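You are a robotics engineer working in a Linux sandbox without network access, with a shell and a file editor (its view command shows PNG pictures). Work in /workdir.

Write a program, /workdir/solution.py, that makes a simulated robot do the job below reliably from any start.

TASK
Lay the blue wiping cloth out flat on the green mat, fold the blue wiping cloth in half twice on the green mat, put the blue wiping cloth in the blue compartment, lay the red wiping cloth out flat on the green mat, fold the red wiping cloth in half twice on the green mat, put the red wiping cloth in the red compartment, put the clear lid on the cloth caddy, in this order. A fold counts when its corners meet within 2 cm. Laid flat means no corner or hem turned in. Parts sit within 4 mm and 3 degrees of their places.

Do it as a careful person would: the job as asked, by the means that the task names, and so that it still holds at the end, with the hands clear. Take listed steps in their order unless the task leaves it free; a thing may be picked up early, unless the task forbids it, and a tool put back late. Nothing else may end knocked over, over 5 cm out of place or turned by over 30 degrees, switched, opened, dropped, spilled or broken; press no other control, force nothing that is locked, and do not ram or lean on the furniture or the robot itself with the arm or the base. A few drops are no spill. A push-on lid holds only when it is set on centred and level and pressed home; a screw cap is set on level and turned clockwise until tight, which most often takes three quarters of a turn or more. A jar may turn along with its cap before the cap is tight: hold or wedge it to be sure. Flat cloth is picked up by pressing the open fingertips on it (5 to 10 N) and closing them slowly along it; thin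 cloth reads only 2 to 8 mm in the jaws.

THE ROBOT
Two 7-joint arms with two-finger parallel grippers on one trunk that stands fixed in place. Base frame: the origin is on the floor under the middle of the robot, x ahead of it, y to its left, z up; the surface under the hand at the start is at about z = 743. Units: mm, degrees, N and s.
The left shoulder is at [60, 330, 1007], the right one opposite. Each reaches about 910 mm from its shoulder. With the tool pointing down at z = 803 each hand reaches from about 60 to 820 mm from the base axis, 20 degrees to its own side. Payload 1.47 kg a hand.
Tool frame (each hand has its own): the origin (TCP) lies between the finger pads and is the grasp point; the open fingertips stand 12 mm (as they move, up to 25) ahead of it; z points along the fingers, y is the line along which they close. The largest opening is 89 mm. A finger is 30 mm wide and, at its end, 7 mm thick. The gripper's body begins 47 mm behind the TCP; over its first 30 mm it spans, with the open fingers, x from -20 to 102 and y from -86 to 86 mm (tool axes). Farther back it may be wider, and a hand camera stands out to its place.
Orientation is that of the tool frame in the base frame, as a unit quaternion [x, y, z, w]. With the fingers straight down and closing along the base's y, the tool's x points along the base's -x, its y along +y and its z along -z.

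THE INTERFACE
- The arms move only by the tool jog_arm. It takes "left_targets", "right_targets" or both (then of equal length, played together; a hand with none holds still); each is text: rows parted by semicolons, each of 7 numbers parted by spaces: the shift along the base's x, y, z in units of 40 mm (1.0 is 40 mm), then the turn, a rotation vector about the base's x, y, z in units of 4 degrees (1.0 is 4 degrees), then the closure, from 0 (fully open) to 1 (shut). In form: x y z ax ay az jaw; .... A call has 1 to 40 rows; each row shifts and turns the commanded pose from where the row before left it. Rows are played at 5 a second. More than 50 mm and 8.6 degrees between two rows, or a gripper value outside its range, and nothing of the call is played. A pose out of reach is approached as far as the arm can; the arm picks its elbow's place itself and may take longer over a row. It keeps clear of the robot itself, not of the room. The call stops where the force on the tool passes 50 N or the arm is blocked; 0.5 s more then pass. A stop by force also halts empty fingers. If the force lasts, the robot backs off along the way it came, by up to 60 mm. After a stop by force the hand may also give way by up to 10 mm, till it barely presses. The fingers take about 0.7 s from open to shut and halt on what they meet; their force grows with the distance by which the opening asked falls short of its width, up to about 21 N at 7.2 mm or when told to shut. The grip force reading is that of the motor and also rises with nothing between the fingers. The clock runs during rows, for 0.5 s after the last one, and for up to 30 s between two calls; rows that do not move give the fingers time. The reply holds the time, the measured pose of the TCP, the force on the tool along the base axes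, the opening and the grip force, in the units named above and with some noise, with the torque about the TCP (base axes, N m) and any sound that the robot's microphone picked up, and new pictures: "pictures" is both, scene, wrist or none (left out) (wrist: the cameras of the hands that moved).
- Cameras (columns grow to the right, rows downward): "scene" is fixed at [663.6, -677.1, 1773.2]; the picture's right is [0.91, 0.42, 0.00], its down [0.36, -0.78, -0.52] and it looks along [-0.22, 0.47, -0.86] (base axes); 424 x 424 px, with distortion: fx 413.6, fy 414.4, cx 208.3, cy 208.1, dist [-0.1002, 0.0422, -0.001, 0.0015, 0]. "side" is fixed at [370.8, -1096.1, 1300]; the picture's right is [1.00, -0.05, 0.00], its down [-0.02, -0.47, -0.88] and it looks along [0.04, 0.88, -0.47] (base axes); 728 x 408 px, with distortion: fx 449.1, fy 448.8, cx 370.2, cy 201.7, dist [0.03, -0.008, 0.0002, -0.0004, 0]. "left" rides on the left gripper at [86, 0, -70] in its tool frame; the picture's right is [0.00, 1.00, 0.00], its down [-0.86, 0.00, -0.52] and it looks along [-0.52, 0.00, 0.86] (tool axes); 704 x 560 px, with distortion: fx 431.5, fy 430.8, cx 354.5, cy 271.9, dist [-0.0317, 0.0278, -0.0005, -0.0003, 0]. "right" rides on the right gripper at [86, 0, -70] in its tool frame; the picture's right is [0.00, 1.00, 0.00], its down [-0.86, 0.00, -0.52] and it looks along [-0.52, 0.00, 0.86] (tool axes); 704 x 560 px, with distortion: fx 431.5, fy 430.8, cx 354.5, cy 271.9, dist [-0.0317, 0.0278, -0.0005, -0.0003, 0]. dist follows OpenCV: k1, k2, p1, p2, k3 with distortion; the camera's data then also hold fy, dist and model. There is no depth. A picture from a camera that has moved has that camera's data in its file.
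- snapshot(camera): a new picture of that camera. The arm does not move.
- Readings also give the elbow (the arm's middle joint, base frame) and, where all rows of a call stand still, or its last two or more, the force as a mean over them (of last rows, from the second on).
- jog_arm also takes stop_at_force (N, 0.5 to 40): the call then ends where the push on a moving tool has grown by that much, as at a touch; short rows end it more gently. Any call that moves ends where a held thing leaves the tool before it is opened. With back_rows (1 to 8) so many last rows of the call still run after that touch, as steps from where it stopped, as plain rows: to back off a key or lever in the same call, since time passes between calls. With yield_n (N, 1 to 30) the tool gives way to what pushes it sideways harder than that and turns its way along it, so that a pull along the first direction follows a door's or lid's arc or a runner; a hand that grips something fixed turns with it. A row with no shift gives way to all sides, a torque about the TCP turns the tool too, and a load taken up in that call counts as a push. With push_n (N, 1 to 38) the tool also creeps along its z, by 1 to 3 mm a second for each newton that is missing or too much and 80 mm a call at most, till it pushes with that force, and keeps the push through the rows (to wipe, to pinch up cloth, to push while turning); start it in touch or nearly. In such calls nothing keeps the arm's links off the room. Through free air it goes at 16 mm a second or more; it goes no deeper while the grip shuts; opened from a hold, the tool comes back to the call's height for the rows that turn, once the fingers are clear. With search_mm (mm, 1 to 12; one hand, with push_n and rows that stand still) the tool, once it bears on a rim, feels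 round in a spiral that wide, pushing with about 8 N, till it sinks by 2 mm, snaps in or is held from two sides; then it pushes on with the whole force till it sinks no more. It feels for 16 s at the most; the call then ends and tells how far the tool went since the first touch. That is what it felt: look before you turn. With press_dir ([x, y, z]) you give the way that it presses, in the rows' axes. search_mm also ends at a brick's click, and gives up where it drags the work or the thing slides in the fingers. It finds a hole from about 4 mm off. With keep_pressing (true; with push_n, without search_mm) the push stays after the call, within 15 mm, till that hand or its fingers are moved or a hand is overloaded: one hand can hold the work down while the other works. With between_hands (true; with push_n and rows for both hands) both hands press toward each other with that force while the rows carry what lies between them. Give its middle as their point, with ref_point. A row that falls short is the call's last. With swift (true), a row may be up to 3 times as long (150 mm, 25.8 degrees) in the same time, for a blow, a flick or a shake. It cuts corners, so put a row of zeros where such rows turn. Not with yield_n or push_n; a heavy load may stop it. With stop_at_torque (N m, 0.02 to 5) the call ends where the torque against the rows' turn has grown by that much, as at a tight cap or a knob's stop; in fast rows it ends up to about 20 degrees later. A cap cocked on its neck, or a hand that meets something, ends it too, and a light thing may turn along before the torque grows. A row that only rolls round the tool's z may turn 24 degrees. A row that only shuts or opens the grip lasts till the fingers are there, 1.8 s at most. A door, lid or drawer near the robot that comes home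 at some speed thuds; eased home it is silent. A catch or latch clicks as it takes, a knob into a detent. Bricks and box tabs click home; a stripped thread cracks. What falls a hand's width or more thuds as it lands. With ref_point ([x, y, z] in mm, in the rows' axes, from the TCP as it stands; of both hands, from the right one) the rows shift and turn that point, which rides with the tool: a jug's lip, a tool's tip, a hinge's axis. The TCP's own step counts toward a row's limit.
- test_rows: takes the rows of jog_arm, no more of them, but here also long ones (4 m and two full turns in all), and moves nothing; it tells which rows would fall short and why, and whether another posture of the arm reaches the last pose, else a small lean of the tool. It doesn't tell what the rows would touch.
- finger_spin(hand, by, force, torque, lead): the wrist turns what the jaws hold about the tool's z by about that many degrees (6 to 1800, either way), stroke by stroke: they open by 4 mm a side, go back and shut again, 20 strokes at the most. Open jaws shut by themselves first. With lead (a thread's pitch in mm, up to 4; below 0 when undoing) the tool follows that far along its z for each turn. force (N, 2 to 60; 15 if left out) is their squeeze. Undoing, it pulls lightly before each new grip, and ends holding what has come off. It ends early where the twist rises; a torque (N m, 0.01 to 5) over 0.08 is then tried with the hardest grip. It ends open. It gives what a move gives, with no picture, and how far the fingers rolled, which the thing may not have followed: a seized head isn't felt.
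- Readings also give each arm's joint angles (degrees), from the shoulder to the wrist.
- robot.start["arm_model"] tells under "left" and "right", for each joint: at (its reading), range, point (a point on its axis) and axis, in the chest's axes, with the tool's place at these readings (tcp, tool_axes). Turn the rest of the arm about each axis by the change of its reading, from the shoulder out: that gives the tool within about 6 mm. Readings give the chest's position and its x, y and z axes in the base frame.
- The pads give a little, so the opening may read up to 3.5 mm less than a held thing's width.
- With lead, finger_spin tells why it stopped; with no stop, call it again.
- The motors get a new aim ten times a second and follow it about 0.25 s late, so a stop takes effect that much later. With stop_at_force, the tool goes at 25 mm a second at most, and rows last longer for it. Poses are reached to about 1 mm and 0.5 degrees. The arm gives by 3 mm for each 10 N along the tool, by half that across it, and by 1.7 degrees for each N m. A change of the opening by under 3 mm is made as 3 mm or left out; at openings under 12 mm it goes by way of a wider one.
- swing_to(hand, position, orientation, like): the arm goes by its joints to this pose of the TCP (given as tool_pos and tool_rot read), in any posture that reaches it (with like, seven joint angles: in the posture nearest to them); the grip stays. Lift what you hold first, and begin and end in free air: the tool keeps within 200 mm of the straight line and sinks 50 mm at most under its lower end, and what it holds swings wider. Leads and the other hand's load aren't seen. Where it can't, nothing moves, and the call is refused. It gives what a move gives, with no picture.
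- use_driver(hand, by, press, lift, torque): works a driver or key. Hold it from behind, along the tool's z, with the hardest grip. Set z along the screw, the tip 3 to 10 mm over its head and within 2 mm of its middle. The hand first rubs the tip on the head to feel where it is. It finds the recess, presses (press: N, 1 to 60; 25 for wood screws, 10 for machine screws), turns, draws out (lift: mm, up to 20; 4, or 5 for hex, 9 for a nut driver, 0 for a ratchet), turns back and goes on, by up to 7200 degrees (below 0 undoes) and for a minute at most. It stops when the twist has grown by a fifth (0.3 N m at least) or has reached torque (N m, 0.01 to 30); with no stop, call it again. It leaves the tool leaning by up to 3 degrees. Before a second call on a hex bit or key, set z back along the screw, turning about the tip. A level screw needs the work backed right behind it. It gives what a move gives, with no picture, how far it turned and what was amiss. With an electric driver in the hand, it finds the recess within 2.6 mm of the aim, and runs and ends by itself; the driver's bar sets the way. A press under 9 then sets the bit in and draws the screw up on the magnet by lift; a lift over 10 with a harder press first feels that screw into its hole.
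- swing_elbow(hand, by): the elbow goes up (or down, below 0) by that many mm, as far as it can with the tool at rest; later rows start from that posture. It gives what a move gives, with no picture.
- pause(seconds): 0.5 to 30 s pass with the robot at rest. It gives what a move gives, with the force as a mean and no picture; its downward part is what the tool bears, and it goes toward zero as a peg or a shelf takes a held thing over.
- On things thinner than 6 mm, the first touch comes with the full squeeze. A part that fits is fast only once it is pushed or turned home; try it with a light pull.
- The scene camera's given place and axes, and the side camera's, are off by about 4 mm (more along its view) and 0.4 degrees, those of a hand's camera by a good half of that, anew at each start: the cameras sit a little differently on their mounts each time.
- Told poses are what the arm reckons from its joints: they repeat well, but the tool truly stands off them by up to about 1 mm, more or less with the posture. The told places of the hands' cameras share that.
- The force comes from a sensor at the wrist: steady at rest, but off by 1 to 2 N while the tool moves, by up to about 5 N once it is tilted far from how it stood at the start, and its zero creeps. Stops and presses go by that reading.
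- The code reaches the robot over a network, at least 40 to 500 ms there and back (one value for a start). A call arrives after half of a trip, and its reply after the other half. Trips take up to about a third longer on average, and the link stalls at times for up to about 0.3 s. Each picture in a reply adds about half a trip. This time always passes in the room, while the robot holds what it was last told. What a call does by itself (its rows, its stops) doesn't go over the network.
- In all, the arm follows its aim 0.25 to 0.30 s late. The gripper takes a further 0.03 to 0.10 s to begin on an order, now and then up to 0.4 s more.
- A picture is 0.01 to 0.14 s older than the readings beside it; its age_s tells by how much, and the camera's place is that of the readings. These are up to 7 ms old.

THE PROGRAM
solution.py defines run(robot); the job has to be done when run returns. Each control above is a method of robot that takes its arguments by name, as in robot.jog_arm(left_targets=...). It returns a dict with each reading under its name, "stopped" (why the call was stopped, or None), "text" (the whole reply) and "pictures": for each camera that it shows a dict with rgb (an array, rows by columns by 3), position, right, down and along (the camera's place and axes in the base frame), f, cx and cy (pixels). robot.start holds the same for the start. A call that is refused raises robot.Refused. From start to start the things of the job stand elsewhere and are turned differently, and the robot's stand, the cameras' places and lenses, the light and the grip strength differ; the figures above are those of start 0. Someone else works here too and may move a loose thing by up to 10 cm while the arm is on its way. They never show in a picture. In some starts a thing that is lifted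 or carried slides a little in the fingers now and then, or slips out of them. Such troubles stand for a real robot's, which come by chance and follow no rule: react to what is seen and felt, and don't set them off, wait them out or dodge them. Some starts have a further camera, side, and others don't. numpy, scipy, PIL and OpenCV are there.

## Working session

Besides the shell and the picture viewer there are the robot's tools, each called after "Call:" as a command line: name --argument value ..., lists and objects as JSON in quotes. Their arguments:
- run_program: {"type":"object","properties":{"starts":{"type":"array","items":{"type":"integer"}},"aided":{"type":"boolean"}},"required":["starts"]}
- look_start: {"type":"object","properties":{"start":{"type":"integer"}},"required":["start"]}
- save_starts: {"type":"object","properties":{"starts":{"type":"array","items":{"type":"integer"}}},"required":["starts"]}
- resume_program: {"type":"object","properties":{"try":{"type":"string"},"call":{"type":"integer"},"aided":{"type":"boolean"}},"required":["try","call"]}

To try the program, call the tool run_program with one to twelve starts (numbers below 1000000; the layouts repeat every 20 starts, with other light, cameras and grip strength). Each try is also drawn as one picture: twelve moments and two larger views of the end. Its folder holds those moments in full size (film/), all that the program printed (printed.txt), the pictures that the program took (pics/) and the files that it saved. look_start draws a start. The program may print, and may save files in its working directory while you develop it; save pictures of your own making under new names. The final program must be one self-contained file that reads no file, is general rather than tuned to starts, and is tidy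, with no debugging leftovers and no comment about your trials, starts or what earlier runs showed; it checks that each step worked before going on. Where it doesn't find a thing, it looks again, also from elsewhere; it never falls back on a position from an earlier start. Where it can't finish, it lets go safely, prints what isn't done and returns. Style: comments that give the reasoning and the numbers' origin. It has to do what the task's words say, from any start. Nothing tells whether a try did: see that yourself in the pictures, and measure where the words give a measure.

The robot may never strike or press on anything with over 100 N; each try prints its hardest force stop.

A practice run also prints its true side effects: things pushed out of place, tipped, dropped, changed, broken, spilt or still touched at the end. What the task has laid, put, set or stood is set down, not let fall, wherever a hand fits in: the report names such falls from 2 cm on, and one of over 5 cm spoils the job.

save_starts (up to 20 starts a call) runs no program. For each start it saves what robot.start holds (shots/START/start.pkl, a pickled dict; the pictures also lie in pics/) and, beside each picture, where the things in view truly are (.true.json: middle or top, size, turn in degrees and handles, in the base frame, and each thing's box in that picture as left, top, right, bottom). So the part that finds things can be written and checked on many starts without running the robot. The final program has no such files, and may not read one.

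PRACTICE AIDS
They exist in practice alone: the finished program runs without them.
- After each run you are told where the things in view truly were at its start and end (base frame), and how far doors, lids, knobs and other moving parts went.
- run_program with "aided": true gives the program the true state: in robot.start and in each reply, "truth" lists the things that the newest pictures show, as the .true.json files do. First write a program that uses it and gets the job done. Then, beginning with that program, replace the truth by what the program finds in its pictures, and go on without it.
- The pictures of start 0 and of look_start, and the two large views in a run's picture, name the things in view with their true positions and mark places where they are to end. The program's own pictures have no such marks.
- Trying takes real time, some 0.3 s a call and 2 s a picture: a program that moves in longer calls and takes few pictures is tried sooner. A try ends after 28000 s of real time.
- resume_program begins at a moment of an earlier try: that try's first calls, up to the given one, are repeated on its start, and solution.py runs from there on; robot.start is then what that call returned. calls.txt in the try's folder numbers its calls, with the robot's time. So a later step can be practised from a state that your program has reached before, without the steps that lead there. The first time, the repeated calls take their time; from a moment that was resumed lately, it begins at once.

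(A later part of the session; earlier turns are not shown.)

```bash
cd /workdir; grep -B8 -A3 "stopped in row" runs/053_start11/log.txt | cut -c1-160; grep -B3 -A1 "stopped" runs/053_start11/times.txt; grep -n -i "stop" runs/053_start11/calls.txt | grep -v stop_at | head -3 | cut -c1-600; grep -h -B3 -A6 SHORT runs/053_start{1,19}/log.txt | cut -c1-330 | head -50
```

```text
     pinch l [459, 8] y232 w0.0 F [(4.0, 2.2)]
286s pic 20 left 547,179,37 447,-2,3 522,-118,24 427,12,2 0.3
     pinch l [457, 7] y224 w1.6 F [(6.6, 1.7)]
span 166
306s    hang l(725,124,257)w1.6 r(726,-42,257)w4.0 774,115,49 725,133,266 702,-61,269 764,-23,111 0.15
                ~~~~~^^^^^^^^^^^^^^^^^^^^^
  File "solution.py", line 233, in move
    raise Trouble(reply["stopped"])
<run_path>.Trouble: stopped in row 20 (left hand): the force on the tool passed its limit at 50 N (the readings are from after the stop); the commanded pose is 
311s >> recover 578,132,22 356,133,13 338,-60,25 480,-25,1 0.42
320s pic 21 right 634,152,22 400,132,4 414,-71,25 546,-13,1 0.44
323s pic 22 right 634,152,22 400,132,4 414,-71,25 546,-13,1 0.44
jog_arm 85.2 sim 6.4 real 19.6 
jog_arm 86.7 sim 1.5 real 6.8 
jog_arm 89.3 sim 2.6 real 15.1 
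jog_arm 91.2 sim 1.9 real 9.5 stopped in row 5 (left hand): the force on the tool changed by as much as was asked; the commanded pose now lies on the row's line, as far along as the tool got
jog_arm 94.7 sim 3.5 real 21.3 
--
jog_arm 250.1 sim 6.6 real 23.4 
jog_arm 251.5 sim 1.4 real 6.1 
jog_arm 254.2 sim 2.7 real 11.9 
jog_arm 257.1 sim 2.9 real 13.7 stopped in row 10 (left hand): the force on the tool changed by as much as was asked; the commanded pose now lies on the row's line, as far along as the tool got
jog_arm 260.3 sim 3.2 real 17.9 
--
jog_arm 270.3 sim 1.9 real 7.3 
jog_arm 275.9 sim 5.6 real 21.2 
jog_arm 277.4 sim 1.5 real 6.3 
jog_arm 280.6 sim 3.2 real 14.7 stopped in row 9 (left hand): the held thing left the tool; the commanded pose is now the measured one
jog_arm 281.8 sim 1.2 real 6.1 
--
jog_arm 293.7 sim 1.7 real 7.5 
jog_arm 294.9 sim 1.2 real 5.7 
jog_arm 298.1 sim 3.2 real 16.4 
jog_arm 300.6 sim 2.5 real 16.5 stopped in row 8 (right hand): the force on the tool changed by as much as was asked; the commanded pose now lies on the row's line, as far along as the tool got
jog_arm 306.3 sim 5.7 real 41.2 
jog_arm 311.2 sim 4.9 real 31.8 stopped in row 20 (left hand): the force on the tool passed its limit at 50 N (the readings are from after the stop); the commanded pose is now the measured one
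jog_arm 312.7 sim 1.5 real 7.8 
--
jog_arm 399.2 sim 6.8 real 23.3 
jog_arm 400.6 sim 1.4 real 6.2 
jog_arm 403.4 sim 2.8 real 13.0 
jog_arm 405.4 sim 2.0 real 8.9 stopped in row 6 (right hand): the force on the tool changed by as much as was asked; the commanded pose now lies on the row's line, as far along as the tool got
jog_arm 408.7 sim 3.3 real 13.5 
--
jog_arm 441.8 sim 5.5 real 23.3 
jog_arm 443.3 sim 1.5 real 7.4 
jog_arm 446.0 sim 2.7 real 15.8 
jog_arm 447.5 sim 1.5 real 10.4 stopped in row 4 (right hand): the force on the tool changed by as much as was asked; the commanded pose now lies on the row's line, as far along as the tool got
jog_arm 449.4 sim 1.9 real 16.8 
--
jog_arm 496.4 sim 6.1 real 28.4 
jog_arm 497.8 sim 1.4 real 6.4 
jog_arm 501.0 sim 3.2 real 16.5 
jog_arm 503.6 sim 2.6 real 13.2 stopped in row 8 (right hand): the force on the tool changed by as much as was asked; the commanded pose now lies on the row's line, as far along as the tool got
jog_arm 506.8 sim 3.2 real 18.4 
--
jog_arm 522.9 sim 6.1 real 24.7 
jog_arm 524.3 sim 1.4 real 7.8 
jog_arm 527.0 sim 2.7 real 15.3 
jog_arm 528.6 sim 1.6 real 8.6 stopped in row 4 (right hand): the force on the tool changed by as much as was asked; the commanded pose now lies on the row's line, as far along as the tool got
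jog_arm 534.9 sim 6.3 real 33.4 
--
jog_arm 617.9 sim 6.2 real 23.8 
jog_arm 619.3 sim 1.4 real 6.6 
jog_arm 621.9 sim 2.6 real 12.2 
jog_arm 624.1 sim 2.2 real 10.5 stopped in row 7 (left hand): the force on the tool changed by as much as was asked; the commanded pose now lies on the row's line, as far along as the tool got
jog_arm 627.5 sim 3.4 real 16.6 
--
jog_arm 642.8 sim 5.2 real 21.5 
jog_arm 644.3 sim 1.5 real 5.1 
jog_arm 646.9 sim 2.6 real 12.9 
jog_arm 648.4 sim 1.5 real 7.2 stopped in row 3 (right hand): the force on the tool changed by as much as was asked; the commanded pose now lies on the row's line, as far along as the tool got
jog_arm 653.9 sim 5.5 real 37.4 
     seen sides [226, 259, 271, 276] cut 16 dent 13 skew 26 area 0.918 at [477, 24] +6
R hem back=12 hstep=44 way -1 0.81 -> 0.91 
     hem way -1
SHORT {'left': ([376, -85, 759, 185, 0, 0, 36], [375, -64, 844, 181, 0, 0, 36], [-98, -16, 148, 117, 11, 50, 44]), 'right': ([604, -64, 759, -175, 0, 0, 36], [604, -64, 839, -175, 0, 0, 36], [-129, -36, 149, 90, 21, 60, 8])} [[105, 213, 1277], [213, -187, 1218]]
     pinch l [376, -85] y185 w2.8 r [604, -64] y-175 w2.8 F [(3.1, 1.8), (2.9, 1.8)]
797s    hang l(759,153,253)w2.8 r(759,-74,254)w2.8 762,173,16 746,-70,33 752,-94,241 757,175,237 0.08
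801s    laid l(402,153,2)w2.8 r(402,-74,2)w2.8 628,174,3 621,-86,7 390,-95,1 387,175,1 0.84
804s << lay_by_hem 621,162,4 601,-94,7 339,-97,1 352,176,1 0.96
808s pic 38 right 621,162,4 601,-94,7 339,-97,1 352,176,1 0.96
     seen sides [277, 269, 265, 275] cut 7 dent 8 skew -11 area 0.964 at [476, 36] -3
--
289s    laid l(543,118,5)w2.4 r(544,-126,3)w2.0 428,76,5 499,179,28 390,-40,1 520,-151,1 0.46
293s pic 18 left 414,66,6 497,190,-2 377,-53,1 520,-151,1 0.51
     pinch l [407, -45] y245 w3.6 F [(3.4, 2.1)]
SHORT {'left': ([387, -61, 845, 246, 0, 0, 40], [386, -62, 818, 246, 0, 0, 40], [-101, -19, 149, 118, 13, 46, 107])} [[112, 200, 1270], [204, -208, 1237]]
                ~~~~~^^^^^^^^^^^^^^^^^^^^^
  File "solution.py", line 235, in move
    raise FellShort("an arm fell short of its way")
<run_path>.FellShort: an arm fell short of its way
305s >> recover 386,41,5 450,176,-2 362,-81,1 519,-150,1 0.52
318s pic 19 right 371,75,5 451,201,-2 339,-46,4 450,-36,1 0.37
--
662s >> unfurl 374,260,23 353,115,7 347,175,8 436,141,2 0.32
     pinch l [454, 163] y101 w2.4 F [(6.4, 2.3)]
681s pic 39 right 536,50,246 440,81,107 460,10,168 495,6,319 0.14
SHORT {'left': ([397, -164, 1027, 90, 0, 0, 0], [438, -73, 1067, 90, 0, 0, 0], [175, -42, -94, 74, -43, 100, -18]), 'right': ([397, -494, 983, -120, 31, 0, 89], [415, -390, 953, -112, 51, 0, 89], [-130, 82, 104, 142, -29, 64, -65])} [[261, 294, 1223], [-87, -583, 1063]]
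                ~~~~~^^^^^^^^^^^^^^^^^^^^^
  File "solution.py", line 235, in move
    raise FellShort("an arm fell short of its way")
<run_path>.FellShort: an arm fell short of its way
684s >> recover 485,-63,196 388,-27,57 415,-97,118 446,-103,269 0.14
694s pic 40 right 530,37,3 406,9,6 454,-23,4 510,59,7 0.29
--
694s >> unfurl 530,37,3 406,9,6 454,-23,4 510,59,7 0.29
     pinch l [434, 20] y70 w3.2 F [(5.8, 3.2)]
713s pic 41 right 492,95,277 428,18,309 430,12,309 513,90,195 0.18
SHORT {'left': ([397, -164, 975, 90, 0, 0, 0], [432, -91, 1027, 90, 0, 0, 0], [176, -48, -90, 78, -49, 98, -13]), 'right': ([397, -494, 983, -120, 31, 0, 89], [407, -424, 963, -115, 45, 0, 89], [-132, 77, 109, 139, -28, 68, -63])} [[283, 295, 1201], [-93, -571, 1091]]
                ~~~~~^^^^^^^^^^^^^^^^^^^^^
  File "solution.py", line 235, in move
    raise FellShort("an arm fell short of its way")
<run_path>.FellShort: an arm fell short of its way
715s >> recover 437,-37,184 369,-103,217 373,-122,220 459,-27,105 0.19
725s pic 42 right 505,99,3 448,92,13 433,74,9 529,42,5 0.24
--
725s >> unfurl 505,99,3 448,92,13 433,74,9 529,42,5 0.24
     pinch l [470, 38] y108 w2.4 F [(5.4, 2.9)]
742s pic 43 right 522,36,47 419,22,171 459,73,386 553,50,177 0.11
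SHORT {'left': ([397, -164, 1093, 90, 0, 0, 0], [448, -50, 1107, 90, 0, 0, 0], [175, -41, -91, 67, -43, 106, -21]), 'right': ([397, -494, 983, -120, 31, 0, 89], [420, -353, 943, -110, 58, 0, 89], [-128, 84, 99, 145, -28, 59, -68])} [[257, 294, 1227], [-79, -591, 1044]]
                ~~~~~^^^^^^^^^^^^^^^^^^^^^
  File "solution.py", line 235, in move
```

```bash
cd /workdir; sed -n '/^63[0-9]s/,$p' runs/053_start19/log.txt | cut -c1-150 | head -40; R=runs/053_start19; R=260 python3 dev/show.py 4 390 runs/053_start19/k_{36,38,40,42}.pkl runs/053_start19/k_{12,13}.pkl runs/053_start33/k_{06,07}.pkl
```

```text
632s pic 35 left 592,370,19 645,312,-2 617,254,14 711,404,-2 0.28
634s pic 36 left 592,370,19 645,312,-2 617,254,14 711,404,-2 0.28
     seen sides [71, 169, 142, 146] cut 64 dent 63 skew 12 area 0.254 at [670, 313] -41
     hem way None
634s >> unfurl 592,370,19 645,312,-2 617,254,14 711,404,-2 0.28
     pinch l [636, 288] y125 w3.6 F [(6.7, 1.4)]
648s pic 37 right 472,126,338 468,37,265 455,35,372 525,66,250 0.18
652s    hang l(396,-163,230)w3.2 388,-74,196 376,-165,122 367,-167,226 430,-135,106 0.18
657s    laid l(397,183,8)w3.6 376,262,23 377,115,3 369,176,16 433,140,2 0.28
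662s pic 38 right 374,260,23 353,115,7 347,175,8 436,141,2 0.32
     seen sides [111, 158, 151, 151] cut 33 dent 30 skew 38 area 0.320 at [397, 170] -9
     hem way None
662s >> unfurl 374,260,23 353,115,7 347,175,8 436,141,2 0.32
     pinch l [454, 163] y101 w2.4 F [(6.4, 2.3)]
681s pic 39 right 536,50,246 440,81,107 460,10,168 495,6,319 0.14
SHORT {'left': ([397, -164, 1027, 90, 0, 0, 0], [438, -73, 1067, 90, 0, 0, 0], [175, -42, -94, 74, -43, 100, -18]), 'right': ([397, -494, 983, -120, 3
                ~~~~~^^^^^^^^^^^^^^^^^^^^^
  File "solution.py", line 235, in move
    raise FellShort("an arm fell short of its way")
<run_path>.FellShort: an arm fell short of its way
684s >> recover 485,-63,196 388,-27,57 415,-97,118 446,-103,269 0.14
694s pic 40 right 530,37,3 406,9,6 454,-23,4 510,59,7 0.29
     seen sides [228, 93, 148, 158] cut 25 dent 23 skew 46 area 0.296 at [489, 44] -26
     hem way None
694s >> unfurl 530,37,3 406,9,6 454,-23,4 510,59,7 0.29
     pinch l [434, 20] y70 w3.2 F [(5.8, 3.2)]
713s pic 41 right 492,95,277 428,18,309 430,12,309 513,90,195 0.18
SHORT {'left': ([397, -164, 975, 90, 0, 0, 0], [432, -91, 1027, 90, 0, 0, 0], [176, -48, -90, 78, -49, 98, -13]), 'right': ([397, -494, 983, -120, 31,
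                ~~~~~^^^^^^^^^^^^^^^^^^^^^
  File "solution.py", line 235, in move
    raise FellShort("an arm fell short of its way")
<run_path>.FellShort: an arm fell short of its way
715s >> recover 437,-37,184 369,-103,217 373,-122,220 459,-27,105 0.19
725s pic 42 right 505,99,3 448,92,13 433,74,9 529,42,5 0.24
     seen sides [90, 155, 160, 156] cut 18 dent 15 skew -19 area 0.260 at [513, 104] +14
     hem way None
725s >> unfurl 505,99,3 448,92,13 433,74,9 529,42,5 0.24
     pinch l [470, 38] y108 w2.4 F [(5.4, 2.9)]
742s pic 43 right 522,36,47 419,22,171 459,73,386 553,50,177 0.11
SHORT {'left': ([397, -164, 1093, 90, 0, 0, 0], [448, -50, 1107, 90, 0, 0, 0], [175, -41, -91, 67, -43, 106, -21]), 'right': ([397, -494, 983, -120, 3
```

View /workdir/t.png

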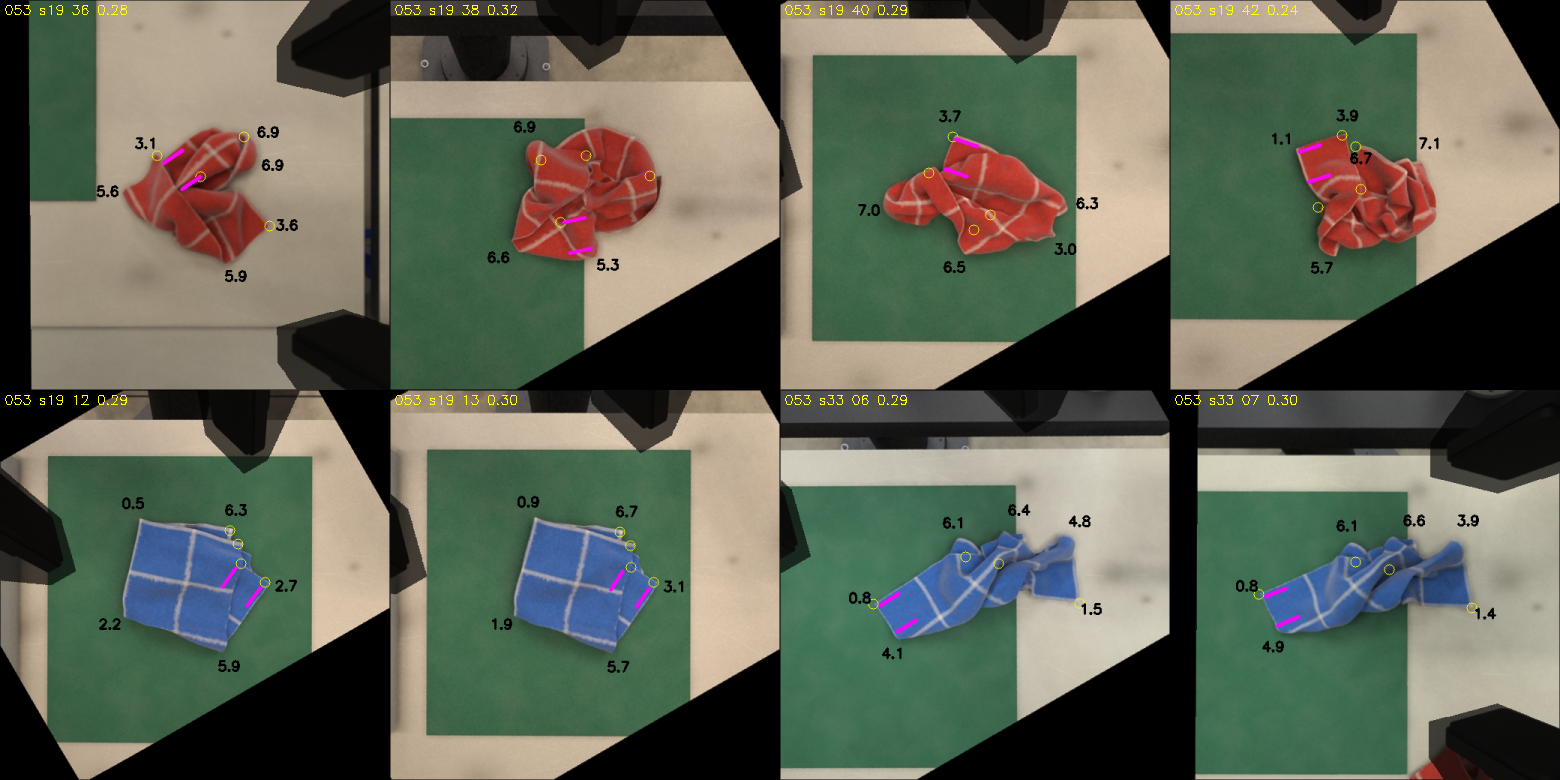

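```bash
cd /workdir; wc -l src/*.py dev/log.py dev/t9.py; cat src/a_motion.py
```

```text
  328 src/a_motion.py
  351 src/b_vision.py
  160 src/c_cloth.py
  615 src/d_job.py
  129 dev/log.py
   45 dev/t9.py
 1628 total
"""Lay out, fold twice and stow two wiping cloths, then put the lid on their caddy.

Units are mm, degrees and N, in the base frame. A pose is
[x, y, z of the shut fingertips, yaw, pitch, roll, opening].
"""
import cv2
import numpy as np
from scipy.ndimage import map_coordinates
from scipy.spatial.transform import Rotation

HANDS = ("left", "right")
OTHER = {"left": "right", "right": "left"}
OUTWARD = {"left": 1.0, "right": -1.0}
MAT_Z = 743.0       # top of the mat, as the task gives it
TABLE_Z = 740.0     # the mat is 3 mm thick
TRAVEL_Z = 840.0    # clears the caddy's rim (50 mm) and a crumpled cloth (60 mm)
TIP = 24.5          # shut fingertips ahead of the TCP
CAMERA = np.array([86.0, 0.0, -70.0 - TIP])  # hand camera from the fingertips, tool axes
LOOK_PITCH = 31.2   # the camera leans by this much, so this pitch points it straight down
REACH = 632.0       # shoulder to wrist: the links add up to 649, less a margin
GIVE = 0.33         # mm that the arm gives along the tool for each N
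# Yaws that joint 7 allows (its range is 350 degrees, the middle is not at yaw 0).
YAW_RANGE = {"left": (-15.0, 300.0), "right": (-300.0, 15.0)}
# Side by side the hands point their cameras the same way: facing cameras would meet.
PAIR_YAW = {"left": 90.0, "right": -270.0}
# Joint angles of either arm with its elbow up, well inside all limits (the arms are mirror images).
EASY_POSTURE = [45.0, -40.0, -35.0, 138.0, -22.0, 78.0, -158.0]


class Trouble(Exception):
    """A step did not work; the caller lets go, looks again and starts it anew."""


class FellShort(Trouble):
    """An arm met a joint's limit or its own body."""


# ---------------------------------------------------------------- geometry

def unit(v):
    v = np.asarray(v, float)
    return v / max(np.linalg.norm(v), 1e-9)


def length(v):
    return float(np.linalg.norm(v))


def across(v):
    """v turned by 90 degrees in the table's plane."""
    return np.array([-v[1], v[0]])


def heading(turn):
    return np.array([np.cos(np.radians(turn)), np.sin(np.radians(turn))])


def pose(xy, z, yaw, opening=0.0, pitch=0.0):
    return np.array([xy[0], xy[1], z, yaw, pitch, 0.0, opening], float)


def changed(p, by=(0, 0, 0), **fields):
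    p = np.array(p, float)
    for name, value in fields.items():
        p[("x", "y", "z", "yaw", "pitch", "roll", "opening").index(name)] = value
    p[:3] += by
    return p


FINGERS_DOWN = np.diag([-1.0, 1.0, -1.0])


def orientation(yaw, pitch, roll):
    """The roll is about a level line and the pitch about the jaws' own axis, so a held ridge stays level."""
    return FINGERS_DOWN @ Rotation.from_euler("ZXY", [-yaw, roll, pitch], degrees=True).as_matrix()


def yaw_for(hand, ridge, near):
    """The yaw next to `near` that lays the fingers' width along the line `ridge`."""
    low, high = YAW_RANGE[hand]
    yaws = np.degrees(np.arctan2(ridge[1], ridge[0])) + 180.0 * np.arange(-3, 4)
    yaws = yaws[(yaws >= low) & (yaws <= high)]
    return float(yaws[np.argmin(abs(yaws - near))])


def tip_shortfall(opening):
    """How far open fingertips stand behind shut ones: they swing on 55 mm links."""
    return TIP + 30.0 - np.sqrt(55.0 ** 2 - (opening / 2 - 9.0) ** 2)


def hand_balls(tcp, axes, opening):
    """The hand as balls (centres, radii): fingers, body, camera, its strut, box, wrist."""
    half = opening / 2
    balls = np.array([
        [0, half + 6, 5, 19], [0, -half - 6, 5, 19], [0, half + 22, -40, 22],
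        [0, -half - 22, -40, 22], [0, 22, -70, 40], [0, -22, -70, 40], [0, 0, -125, 52],
        [88, 0, -78, 22], [58, 0, -105, 14], [-48, 0, -95, 27], [0, 0, -185, 46],
        [0, 0, -245, 52], [0, 0, -280, 52]], float)
    return tcp + balls[:, :3] @ axes.T, balls[:, 3]


# ---------------------------------------------------------------- motion

class Arms:
    """Turns poses into jog rows and keeps the two hands off each other."""

    def __init__(self, robot):
        self.robot = robot
        self.reading = dict(robot.start)
        self.shoulder = {h: np.array([60.0, 330.0 * s, 1007.0]) for h, s in zip(HANDS, (1, -1))}
        self.pose, self.aim = {}, {}
        self.camera_error = {h: np.zeros(2) for h in HANDS}  # along the picture's right and down
        for hand in HANDS:
            width = self.width(hand)
            self.pose[hand] = pose((0, 0), 0, 0, width if width > 12 else 0.0)
            self.resync(hand)

    def width(self, hand):
        return self.reading[hand + "_grip_width"]

    def force(self, hand):
        return np.array(self.reading[hand + "_contact_force"], float)

    def axes(self, hand):
        return Rotation.from_quat(self.reading[hand + "_tool_rot"]).as_matrix()

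    def tip(self, hand):
        return np.array(self.reading[hand + "_tool_pos"]) + TIP * self.axes(hand)[:, 2]

    def resync(self, hand):
        """After a stop the rows go on from where the hand is, not from where it was sent."""
        axes, force, p = self.axes(hand), self.force(hand), self.pose[hand]
        p[:3] = self.tip(hand) - GIVE / 2 * (force + axes[:, 2] * (force @ axes[:, 2]))
        turn, p[5], p[4] = Rotation.from_matrix(FINGERS_DOWN @ axes).as_euler("ZXY", degrees=True)
        # Joint 7 reads about -135 at yaw 0; that tells which full turn the yaw is in.
        rough = OUTWARD[hand] * (self.reading[hand + "_joint angles"][6] + 135.0)
        p[3] = rough + (-turn - rough + 180) % 360 - 180
        self.aim[hand] = (p[:3] - TIP * axes[:, 2], axes)

    def stretch_of(self, hand, tip, axes):
        """Shoulder to wrist. The wrist lies 247 behind the TCP and 76 off the tool's axis."""
        v = self.shoulder[hand] - (tip - (TIP + 247.0) * axes[:, 2])
        along = v @ axes[:, 2]
        return np.hypot(along, np.sqrt(max(v @ v - along ** 2, 0.0)) - 76.0)

    def reaches(self, hand, xy):
        """Whether the hand gets to the table there with its fingers straight down."""
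        away = length(np.asarray(xy) - self.shoulder[hand][:2])
        return away > 170 and self.stretch_of(hand, np.array([*xy, MAT_Z]), FINGERS_DOWN) <= REACH

    def frame(self, hand, p):
        """TCP and axes of a pose. Beyond the reach, the fingers lean outward to get there."""
        axes = orientation(*p[3:6])
        if self.stretch_of(hand, p[:3], axes) > REACH:
            hinge = np.cross(unit([*(p[:2] - self.shoulder[hand][:2]), 0]), [0, 0, 1])
            low, high = 0.0, np.radians(50)
            for _ in range(9):
                lean = (low + high) / 2
                leant = Rotation.from_rotvec(hinge * lean).as_matrix() @ axes
                low, high = (lean, high) if self.stretch_of(hand, p[:3], leant) > REACH else (low, lean)
            axes = leant
        return p[:3] - TIP * axes[:, 2], axes

    def gap(self, poses):
        """Free space between the hands; a hand that is not named stays where it is."""
        both = {**self.pose, **poses}
        (a, ra), (b, rb) = (hand_balls(*self.frame(h, both[h]), both[h][6]) for h in HANDS)
        return float((np.linalg.norm(a[:, None] - b, axis=2) - ra[:, None] - rb).min())

    def plan(self, ways, step, hold):
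        """Rows (one pose for each hand) through the waypoints, `step` mm apart at most."""
        ways = {h: np.atleast_2d(np.array(w, float)) for h, w in ways.items()}
        rows, at = [], {h: self.pose[h] for h in ways}
        for i in range(max(map(len, ways.values()))):
            to = {h: w[min(i, len(w) - 1)] for h, w in ways.items()}
            count = 1
            for h in ways:
                lean = [Rotation.from_matrix(self.frame(h, p)[1] @ orientation(*p[3:6]).T)
                        for p in (at[h], to[h])]
                turn = length((to[h] - at[h])[3:6]) + 1.5 * np.degrees((lean[0] * lean[1].inv()).magnitude())
                # A row may be 50 mm and 8.6 degrees long.
                count = max(count, length((to[h] - at[h])[:3]) / step, turn / 8.0)
            count = int(np.ceil(count - 1e-6))
            rows += [{h: at[h] + (to[h] - at[h]) * k / count for h in ways} for k in range(1, count + 1)]
            at = to
        return rows + [at] * hold

    def is_clear(self, rows):
        limit = min(6.0, self.gap({}) - 1.0)
        return all(self.gap(row) >= limit for row in rows)

    def jog_rows(self, rows):
        """Rows as numbers for jog_arm, with the frames they lead to; long ones are split."""
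        out, aim = [], dict(self.aim)
        for row in rows:
            goal = {h: self.frame(h, p) for h, p in row.items()}
            steps = {h: (tcp - aim[h][0], Rotation.from_matrix(axes @ aim[h][1].T).as_rotvec(degrees=True))
                     for h, (tcp, axes) in goal.items()}
            parts = int(max(max(length(s) / 49.5, length(t) / 8.5) for s, t in steps.values())) + 1
            numbers = {h: [*(s / 40 / parts), *(t / 4 / parts), np.clip(1 - row[h][6] / 89, 0, 1)]
                       for h, (s, t) in steps.items()}
            for k in range(1, parts + 1):
                frames = {h: (aim[h][0] + s * k / parts,
                              Rotation.from_rotvec(t * k / parts, degrees=True).as_matrix() @ aim[h][1])
                          for h, (s, t) in steps.items()}
                out.append((row, numbers, frames))
            aim.update(goal)
        return out

    def move(self, ways, step=44.0, hold=0, **options):
        """Play the waypoints of one hand or both. Returns whether a touch ended the call."""
        rows = self.plan(ways, step, hold)
        if not self.is_clear(rows):
            raise Trouble("the hands would touch each other")
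        rows = self.jog_rows(rows)
        for first in range(0, len(rows), 40):
            part = rows[first:first + 40]
            targets = {h + "_targets": ";".join(" ".join("%.5f" % v for v in numbers[h])
                                                for _, numbers, _ in part) for h in ways}
            reply = self.robot.jog_arm(**targets, **options)
            self.reading.update(reply)
            astray = False
            for h in ways:
                self.pose[h], self.aim[h] = part[-1][0][h].copy(), part[-1][2][h]
                turned = np.degrees(Rotation.from_matrix(self.axes(h) @ self.aim[h][1].T).magnitude())
                off = length(self.tip(h) - self.pose[h][:3]) - GIVE * length(self.force(h))
                if reply["stopped"] or off > 6 or turned > 4 or "push_n" in options:
                    self.resync(h)
                    astray = astray or off > 15 or turned > 20
            if reply["stopped"] and "stop_at_force" in options:
                return True
            if reply["stopped"]:
                raise Trouble(reply["stopped"])
            if astray:
                raise FellShort("an arm fell short of its way")
        return False

    def shift(self, hands, by=(0, 0, 0), step=44.0, hold=0, **fields):
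        self.move({h: changed(self.pose[h], by, **fields) for h in hands}, step, hold)

    def spin(self, hand, yaw):
        """Turn an empty upright hand on the spot: rows that only roll may be 24 degrees."""
        p = self.pose[hand]
        count = int(abs(yaw - p[3]) / 23) + 1
        rows = [{hand: changed(p, yaw=y)} for y in np.linspace(p[3], yaw, count + 1)[1:]]
        upright = self.aim[hand][1][2, 2] < -0.9999 and self.frame(hand, p)[1][2, 2] < -0.9999
        if upright and self.is_clear(rows):
            row = "0 0 0 0 0 %.5f %.5f" % ((yaw - p[3]) / count / 4, np.clip(1 - p[6] / 89, 0, 1))
            turn = Rotation.from_euler("z", yaw - p[3], degrees=True).as_matrix()
            self.reading.update(self.robot.jog_arm(**{hand + "_targets": ";".join([row] * count)}))
            self.pose[hand], self.aim[hand] = rows[-1][hand], (self.aim[hand][0], turn @ self.aim[hand][1])
            if self.reading["stopped"] or length(self.axes(hand) - self.aim[hand][1]) > 0.1:
                self.resync(hand)

    def raise_elbows(self, hands=HANDS):
        """To spare a far turned wrist an arm drops its elbow inward, into the other arm's way."""
        for hand in hands:
            self.reading.update(self.robot.swing_elbow(hand=hand, by=250.0))

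    def wound_up(self, hand):
        """Whether the arm has drifted toward the limits of its upper arm, forearm or wrist."""
        joints = self.reading[hand + "_joint angles"]
        return abs(joints[2]) > 163 or abs(joints[4]) > 100 or joints[5] < 0

    def unwind(self, hand):
        """Swing an empty hand to its own side, into an easy posture."""
        if self.pose[hand][2] < 940:
            self.shift([hand], z=950.0)
        try:
            self.reading.update(self.robot.swing_to(
                hand=hand, position=[380.0, 330.0 * OUTWARD[hand], 1010.0], orientation=[0.0, 1.0, 0.0, 0.0],
                like=EASY_POSTURE))
        except self.robot.Refused:
            self.raise_elbows([hand])
        self.resync(hand)

    def travel(self, goals):
        """Take empty hands to their goals; an arm that falls short tries on in another posture."""
        for attempt in range(3):
            for h in goals:
                if attempt == 2 or self.wound_up(h):
                    self.unwind(h)
            try:
                return self.travel_once(goals)
            except FellShort:
                if attempt == 2:
                    raise
                self.raise_elbows()

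    def travel_once(self, goals):
        """Go over everything on the table, or straight if the goal is close by."""
        low = [h for h in goals if self.pose[h][2] < TRAVEL_Z - 15]
        if low and any(abs(goals[h][3] - self.pose[h][3]) > 110 for h in low):
            self.shift(low, z=TRAVEL_Z)
        for h, goal in goals.items():
            if abs(goal[3] - self.pose[h][3]) > 110:
                self.spin(h, goal[3])

        def way(h):
            here, goal = self.pose[h], goals[h]
            if length((goal - here)[:4]) < 25:
                return [goal]
            points = [changed(here, z=TRAVEL_Z)] if here[2] < TRAVEL_Z - 15 else []
            return points + ([changed(goal, z=TRAVEL_Z)] if goal[2] < TRAVEL_Z - 15 else []) + [goal]

        if self.is_clear(self.plan({h: way(h) for h in goals}, 46.0, 0)):
            self.move({h: way(h) for h in goals}, 46.0)
            return
        # One after the other, beginning with the hand that has its way free.
        for h in sorted(goals, key=lambda h: not self.is_clear(self.plan({h: way(h)}, 46.0, 0))):
            self.move({h: way(h)}, 46.0)

    def picture(self, camera):
        reply = self.robot.snapshot(camera=camera)
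        self.reading.update(reply)
        shot = dict(reply["pictures"][camera])
        if camera in HANDS:
            shot["hand"] = (self.tip(camera), self.axes(camera), self.width(camera))
            shot["position"] = shot["position"] - self.camera_error[camera] @ [shot["right"], shot["down"]]
        return shot


def look_pose(xy, height, yaw):
    """Puts the hand's camera `height` over xy, looking straight down past open fingers."""
    # The fingers stand in one side of the picture; the shift moves xy away from them.
    xy = np.asarray(xy) + 0.09 * height * np.array([np.cos(np.radians(yaw)), np.sin(np.radians(yaw))])
    tip = np.array([*xy, MAT_Z + height]) - orientation(yaw, LOOK_PITCH, 0) @ CAMERA
    return pose(tip, tip[2], yaw, 89.0, LOOK_PITCH)
```

```bash
cd /workdir; cat src/c_cloth.py
```

```text
# ---------------------------------------------------------------- handling cloth

HELD = 1.0          # shut jaws read 0, a pinch of cloth 1.5 or more
DOUBLE = 3.5        # one layer reads 3.2 at most, two read 3.7 or more
DROP = SIDE - 45    # a cloth hangs this far from pinches at its hem
CLEAR = 14.0        # a hem is carried this much over a ramp's top: dragged the wrong way, it would tuck


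def yaw_along(hand, way):
    """The yaw that puts the camera on the side `way`, or the nearest that the wrist allows."""
    low, high = YAW_RANGE[hand]
    middle = (low + high) / 2
    yaw = np.degrees(np.arctan2(-way[1], -way[0]))
    return float(np.clip(middle + (yaw - middle + 180) % 360 - 180, low, high))


def ramp(drop, doubt, shallow=4.0):
    """Travel and height of a hand that lays down a cloth that hangs by drop +- doubt.

    A hem tucks under if the cloth is stood on it. So the way falls by only 1 in `shallow`
    while the hem may be touching down. It never gets steeper than 1 in 1, for then the
    hand would pay out more cloth than it covers ground, and that makes a pleat.
    """
    rod = drop - doubt
    points = [(0.0, drop + doubt)]
    for z, run in ((rod - 6, shallow), (0.8 * rod - 5, 2.0), (35.0, 1.0), (30.0, 3.0)):
        points.append((points[-1][0] + run * (points[-1][1] - z), z))
    return points


def roll_for(yaw, way, lean):
    """The roll that makes the fingertips trail by `lean` when the hand goes along `way`."""
    return lean * np.sign(np.array([-np.sin(np.radians(yaw)), np.cos(np.radians(yaw))]) @ way)


class Handling:
    """What the hands can do with a cloth: pinch, hang, stretch, lay down, let go."""

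    def __init__(self, arms):
        self.arms = arms

    def touch(self, poses, press):
        """Set the fingertips down on the cloth; returns poses that push by `press`."""
        arms, down = self.arms, {}
        for h, p in poses.items():
            # Fingertips on cloth stand 2 mm over what it lies on; leaning ones stand on a corner.
            corner = abs(arms.frame(h, p)[1][2, :2]) @ [15, p[6] / 2 + 5]
            down[h] = changed(p, (0, 0, 2 + corner - tip_shortfall(p[6]) - GIVE * press))
        arms.travel({h: changed(p, (0, 0, 14 + GIVE * press)) for h, p in down.items()})
        zero = {h: arms.force(h)[2] for h in poses}
        for _ in range(7):
            arms.move(down, 8.0, hold=1)
            push = {h: arms.force(h)[2] - zero[h] for h in poses}
            down = {h: changed(down[h], (0, 0, GIVE * (f - press) - 0.7 * (f < 1))) for h, f in push.items()}
            if all(max(1.0, 0.8 * press - 1.5) <= f <= press + 6 for h, f in push.items()):
                return down
        raise Trouble("the fingertips do not come to rest on the cloth")

    def closing(self, p, pace):
        """Poses that shut the fingers by `pace` mm a row, with their tips at one height.

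        Openings under 12 mm go by way of a wider one, so the steps end at 13. The slight
        turns keep the rows at their pace: a row that only shuts waits for the fingers.
        """
        along = orientation(*p[3:6])[:, 2]
        widths = [*np.linspace(p[6], 13, int(p[6] / pace)), 0, 0, 0]
        return [changed(p, (tip_shortfall(w) - tip_shortfall(p[6])) * along, opening=w, yaw=p[3] + 0.6 * (k % 2))
                for k, w in enumerate(widths, 1)]

    def pinch(self, holds, opening=36.0, press=4.0, floor=MAT_Z, pace=9.0):
        """Press the open fingertips on the cloth, close them along it, and lift a little.

        A narrow, light pinch takes the top layer alone; by a fold, a firm one takes both.
        """
        poses = {h: pose(xy, floor, yaw, opening) for h, (xy, yaw) in holds.items()}
        ways = {h: self.closing(p, pace) for h, p in self.touch(poses, press).items()}
        self.arms.move({h: way + [changed(way[-1], (0, 0, up)) for up in (8, 20)] for h, way in ways.items()})
        self.check_holds(holds)

    def scoop(self, hand, edge, inward, yaw):
        """Take all layers of a fold: one fingertip stands on the stack, the other sweeps the fold up to it."""
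        # The outer finger starts 8 mm off the cloth, and the roll brings it down to the mat.
        opening = V["deep"] + 8
        p = changed(pose(edge + (opening / 2 - 8) * inward, MAT_Z + 2, yaw, opening), roll=roll_for(yaw, -inward, V["sroll"]))
        p = self.touch({hand: p}, V["spress"])[hand]
        jaw = orientation(*p[3:6])[:, 1]
        jaw *= np.sign(jaw[:2] @ inward)
        self.arms.move({hand: [changed(q, (opening - q[6]) / 2 * jaw) for q in self.closing(p, 6.0)]})
        self.check_holds([hand])

    def check_holds(self, hands):
        for h in hands:
            if self.arms.width(h) < HELD:
                raise Trouble("the %s hand holds no cloth" % h)

    def let_go(self, hands, opening=40.0):
        """Open where the hands are; rise slowly until the fingers are off the cloth."""
        self.arms.move({h: [changed(self.arms.pose[h], (0, 0, up), opening=opening)
                            for up in (1, 2, 10, 90)] for h in hands})

    def spread(self, hands, way):
        """Undo a pinch at a hem: open while pressing, and draw the hem out along `way`."""
        ways = {}
        for h in hands:
            p = changed(self.arms.pose[h], z=MAT_Z + 2 - GIVE * V["spread"])
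            # The rear finger all but stands on the cloth, while the front one takes the hem along.
            ways[h] = [p] + [changed(p, (*((w / 2 + V["draw"] * w / 44) * np.asarray(way)), -tip_shortfall(w)), opening=w)
                             for w in (13.0, 21.0, 29.0, 37.0, 44.0, 44.0)]
            ways[h] += [changed(ways[h][-1], (0, 0, up)) for up in (8, 90)]
        self.arms.move(ways)

    def slip_off(self, hands, way):
        """Let go of a fold with leaning fingers: forward first, or they would flick it back."""
        self.arms.move({h: [changed(self.arms.pose[h], (*(u * np.asarray(way)), up), opening=18.0)
                            for u, up in ((1, 1), (3, 2), (14, 5), (30, 14), (36, 80))] for h in hands})

    def stretch(self):
        """Part the hands until the cloth is taut; returns how far apart they may stay."""
        arms = self.arms
        line = unit((arms.pose["left"] - arms.pose["right"])[:2])
        arms.move({h: changed(arms.pose[h], (*(90 * OUTWARD[h] * line), 30)) for h in HANDS},
                  3.7, stop_at_force=3.5)
        self.check_holds(HANDS)
        # The stop comes 0.25 s late, which is about 4 mm for each hand.
        return length((arms.pose["left"] - arms.pose["right"])[:2]) - 8

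    def carry_pair(self, middle, z, span, yaws=None, lean=0.0):
        """Lift a cloth by both hands, `span` apart, to hang along y.

        The hands turn with the line between them, unless their yaws are given.
        """
        arms = self.arms
        left, right = arms.pose["left"][:2], arms.pose["right"][:2]
        here, turn = (left + right) / 2, np.arctan2(*(left - right))
        yaws = yaws or {h: arms.pose[h][3] + np.degrees(turn) for h in HANDS}
        # A camera between the hands needs 200 mm of span and two need 240; else their hands lean apart.
        inward = [h for h in HANDS if abs(yaws[h]) < 180]
        pitch = {h: np.clip(0.6 * (160 + 40 * len(inward) - span), 0, 28) * (h in inward) for h in HANDS}
        ways = {h: [] for h in HANDS}
        for part, rise in ((0.0, 0.08), (0.2, 0.6), (0.45, 0.92), (0.75, 1.0), (1.0, 1.0)):
            line = np.array([np.sin(turn * (1 - part)), np.cos(turn * (1 - part))])
            for h in HANDS:
                p = arms.pose[h]
                to = pose(here + part * (middle - here) + OUTWARD[h] * span / 2 * line, p[2] + rise * (z - p[2]),
                          p[3] + part * (yaws[h] - p[3]), 0.0, min(1.0, 0.5 + rise) * pitch[h])
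                ways[h].append(changed(to, roll=part * roll_for(yaws[h], (1, 0), lean)))
        arms.move(ways, 46.0, hold=2)
        self.check_holds(HANDS)

    def lay(self, hands, way, points, land=2.0, step=28.0, back=12.0):
        """Draw a hanging cloth down along `way` by a ramp of (travel, height) points."""
        arms, way = self.arms, np.asarray(way, float)
        # Going back while landing leaves slack, so that the held part is not pulled under.
        end = points[-1][0]
        points = [*points, (end - back / 3, 22), (end - back * 2 / 3, 16), (end - back, land + 4), (end - back, land)]
        arms.move({h: [changed(arms.pose[h], (*(u * way), 0), z=MAT_Z + z) for u, z in points]
                   for h in hands}, step)
        self.check_holds(hands)
```

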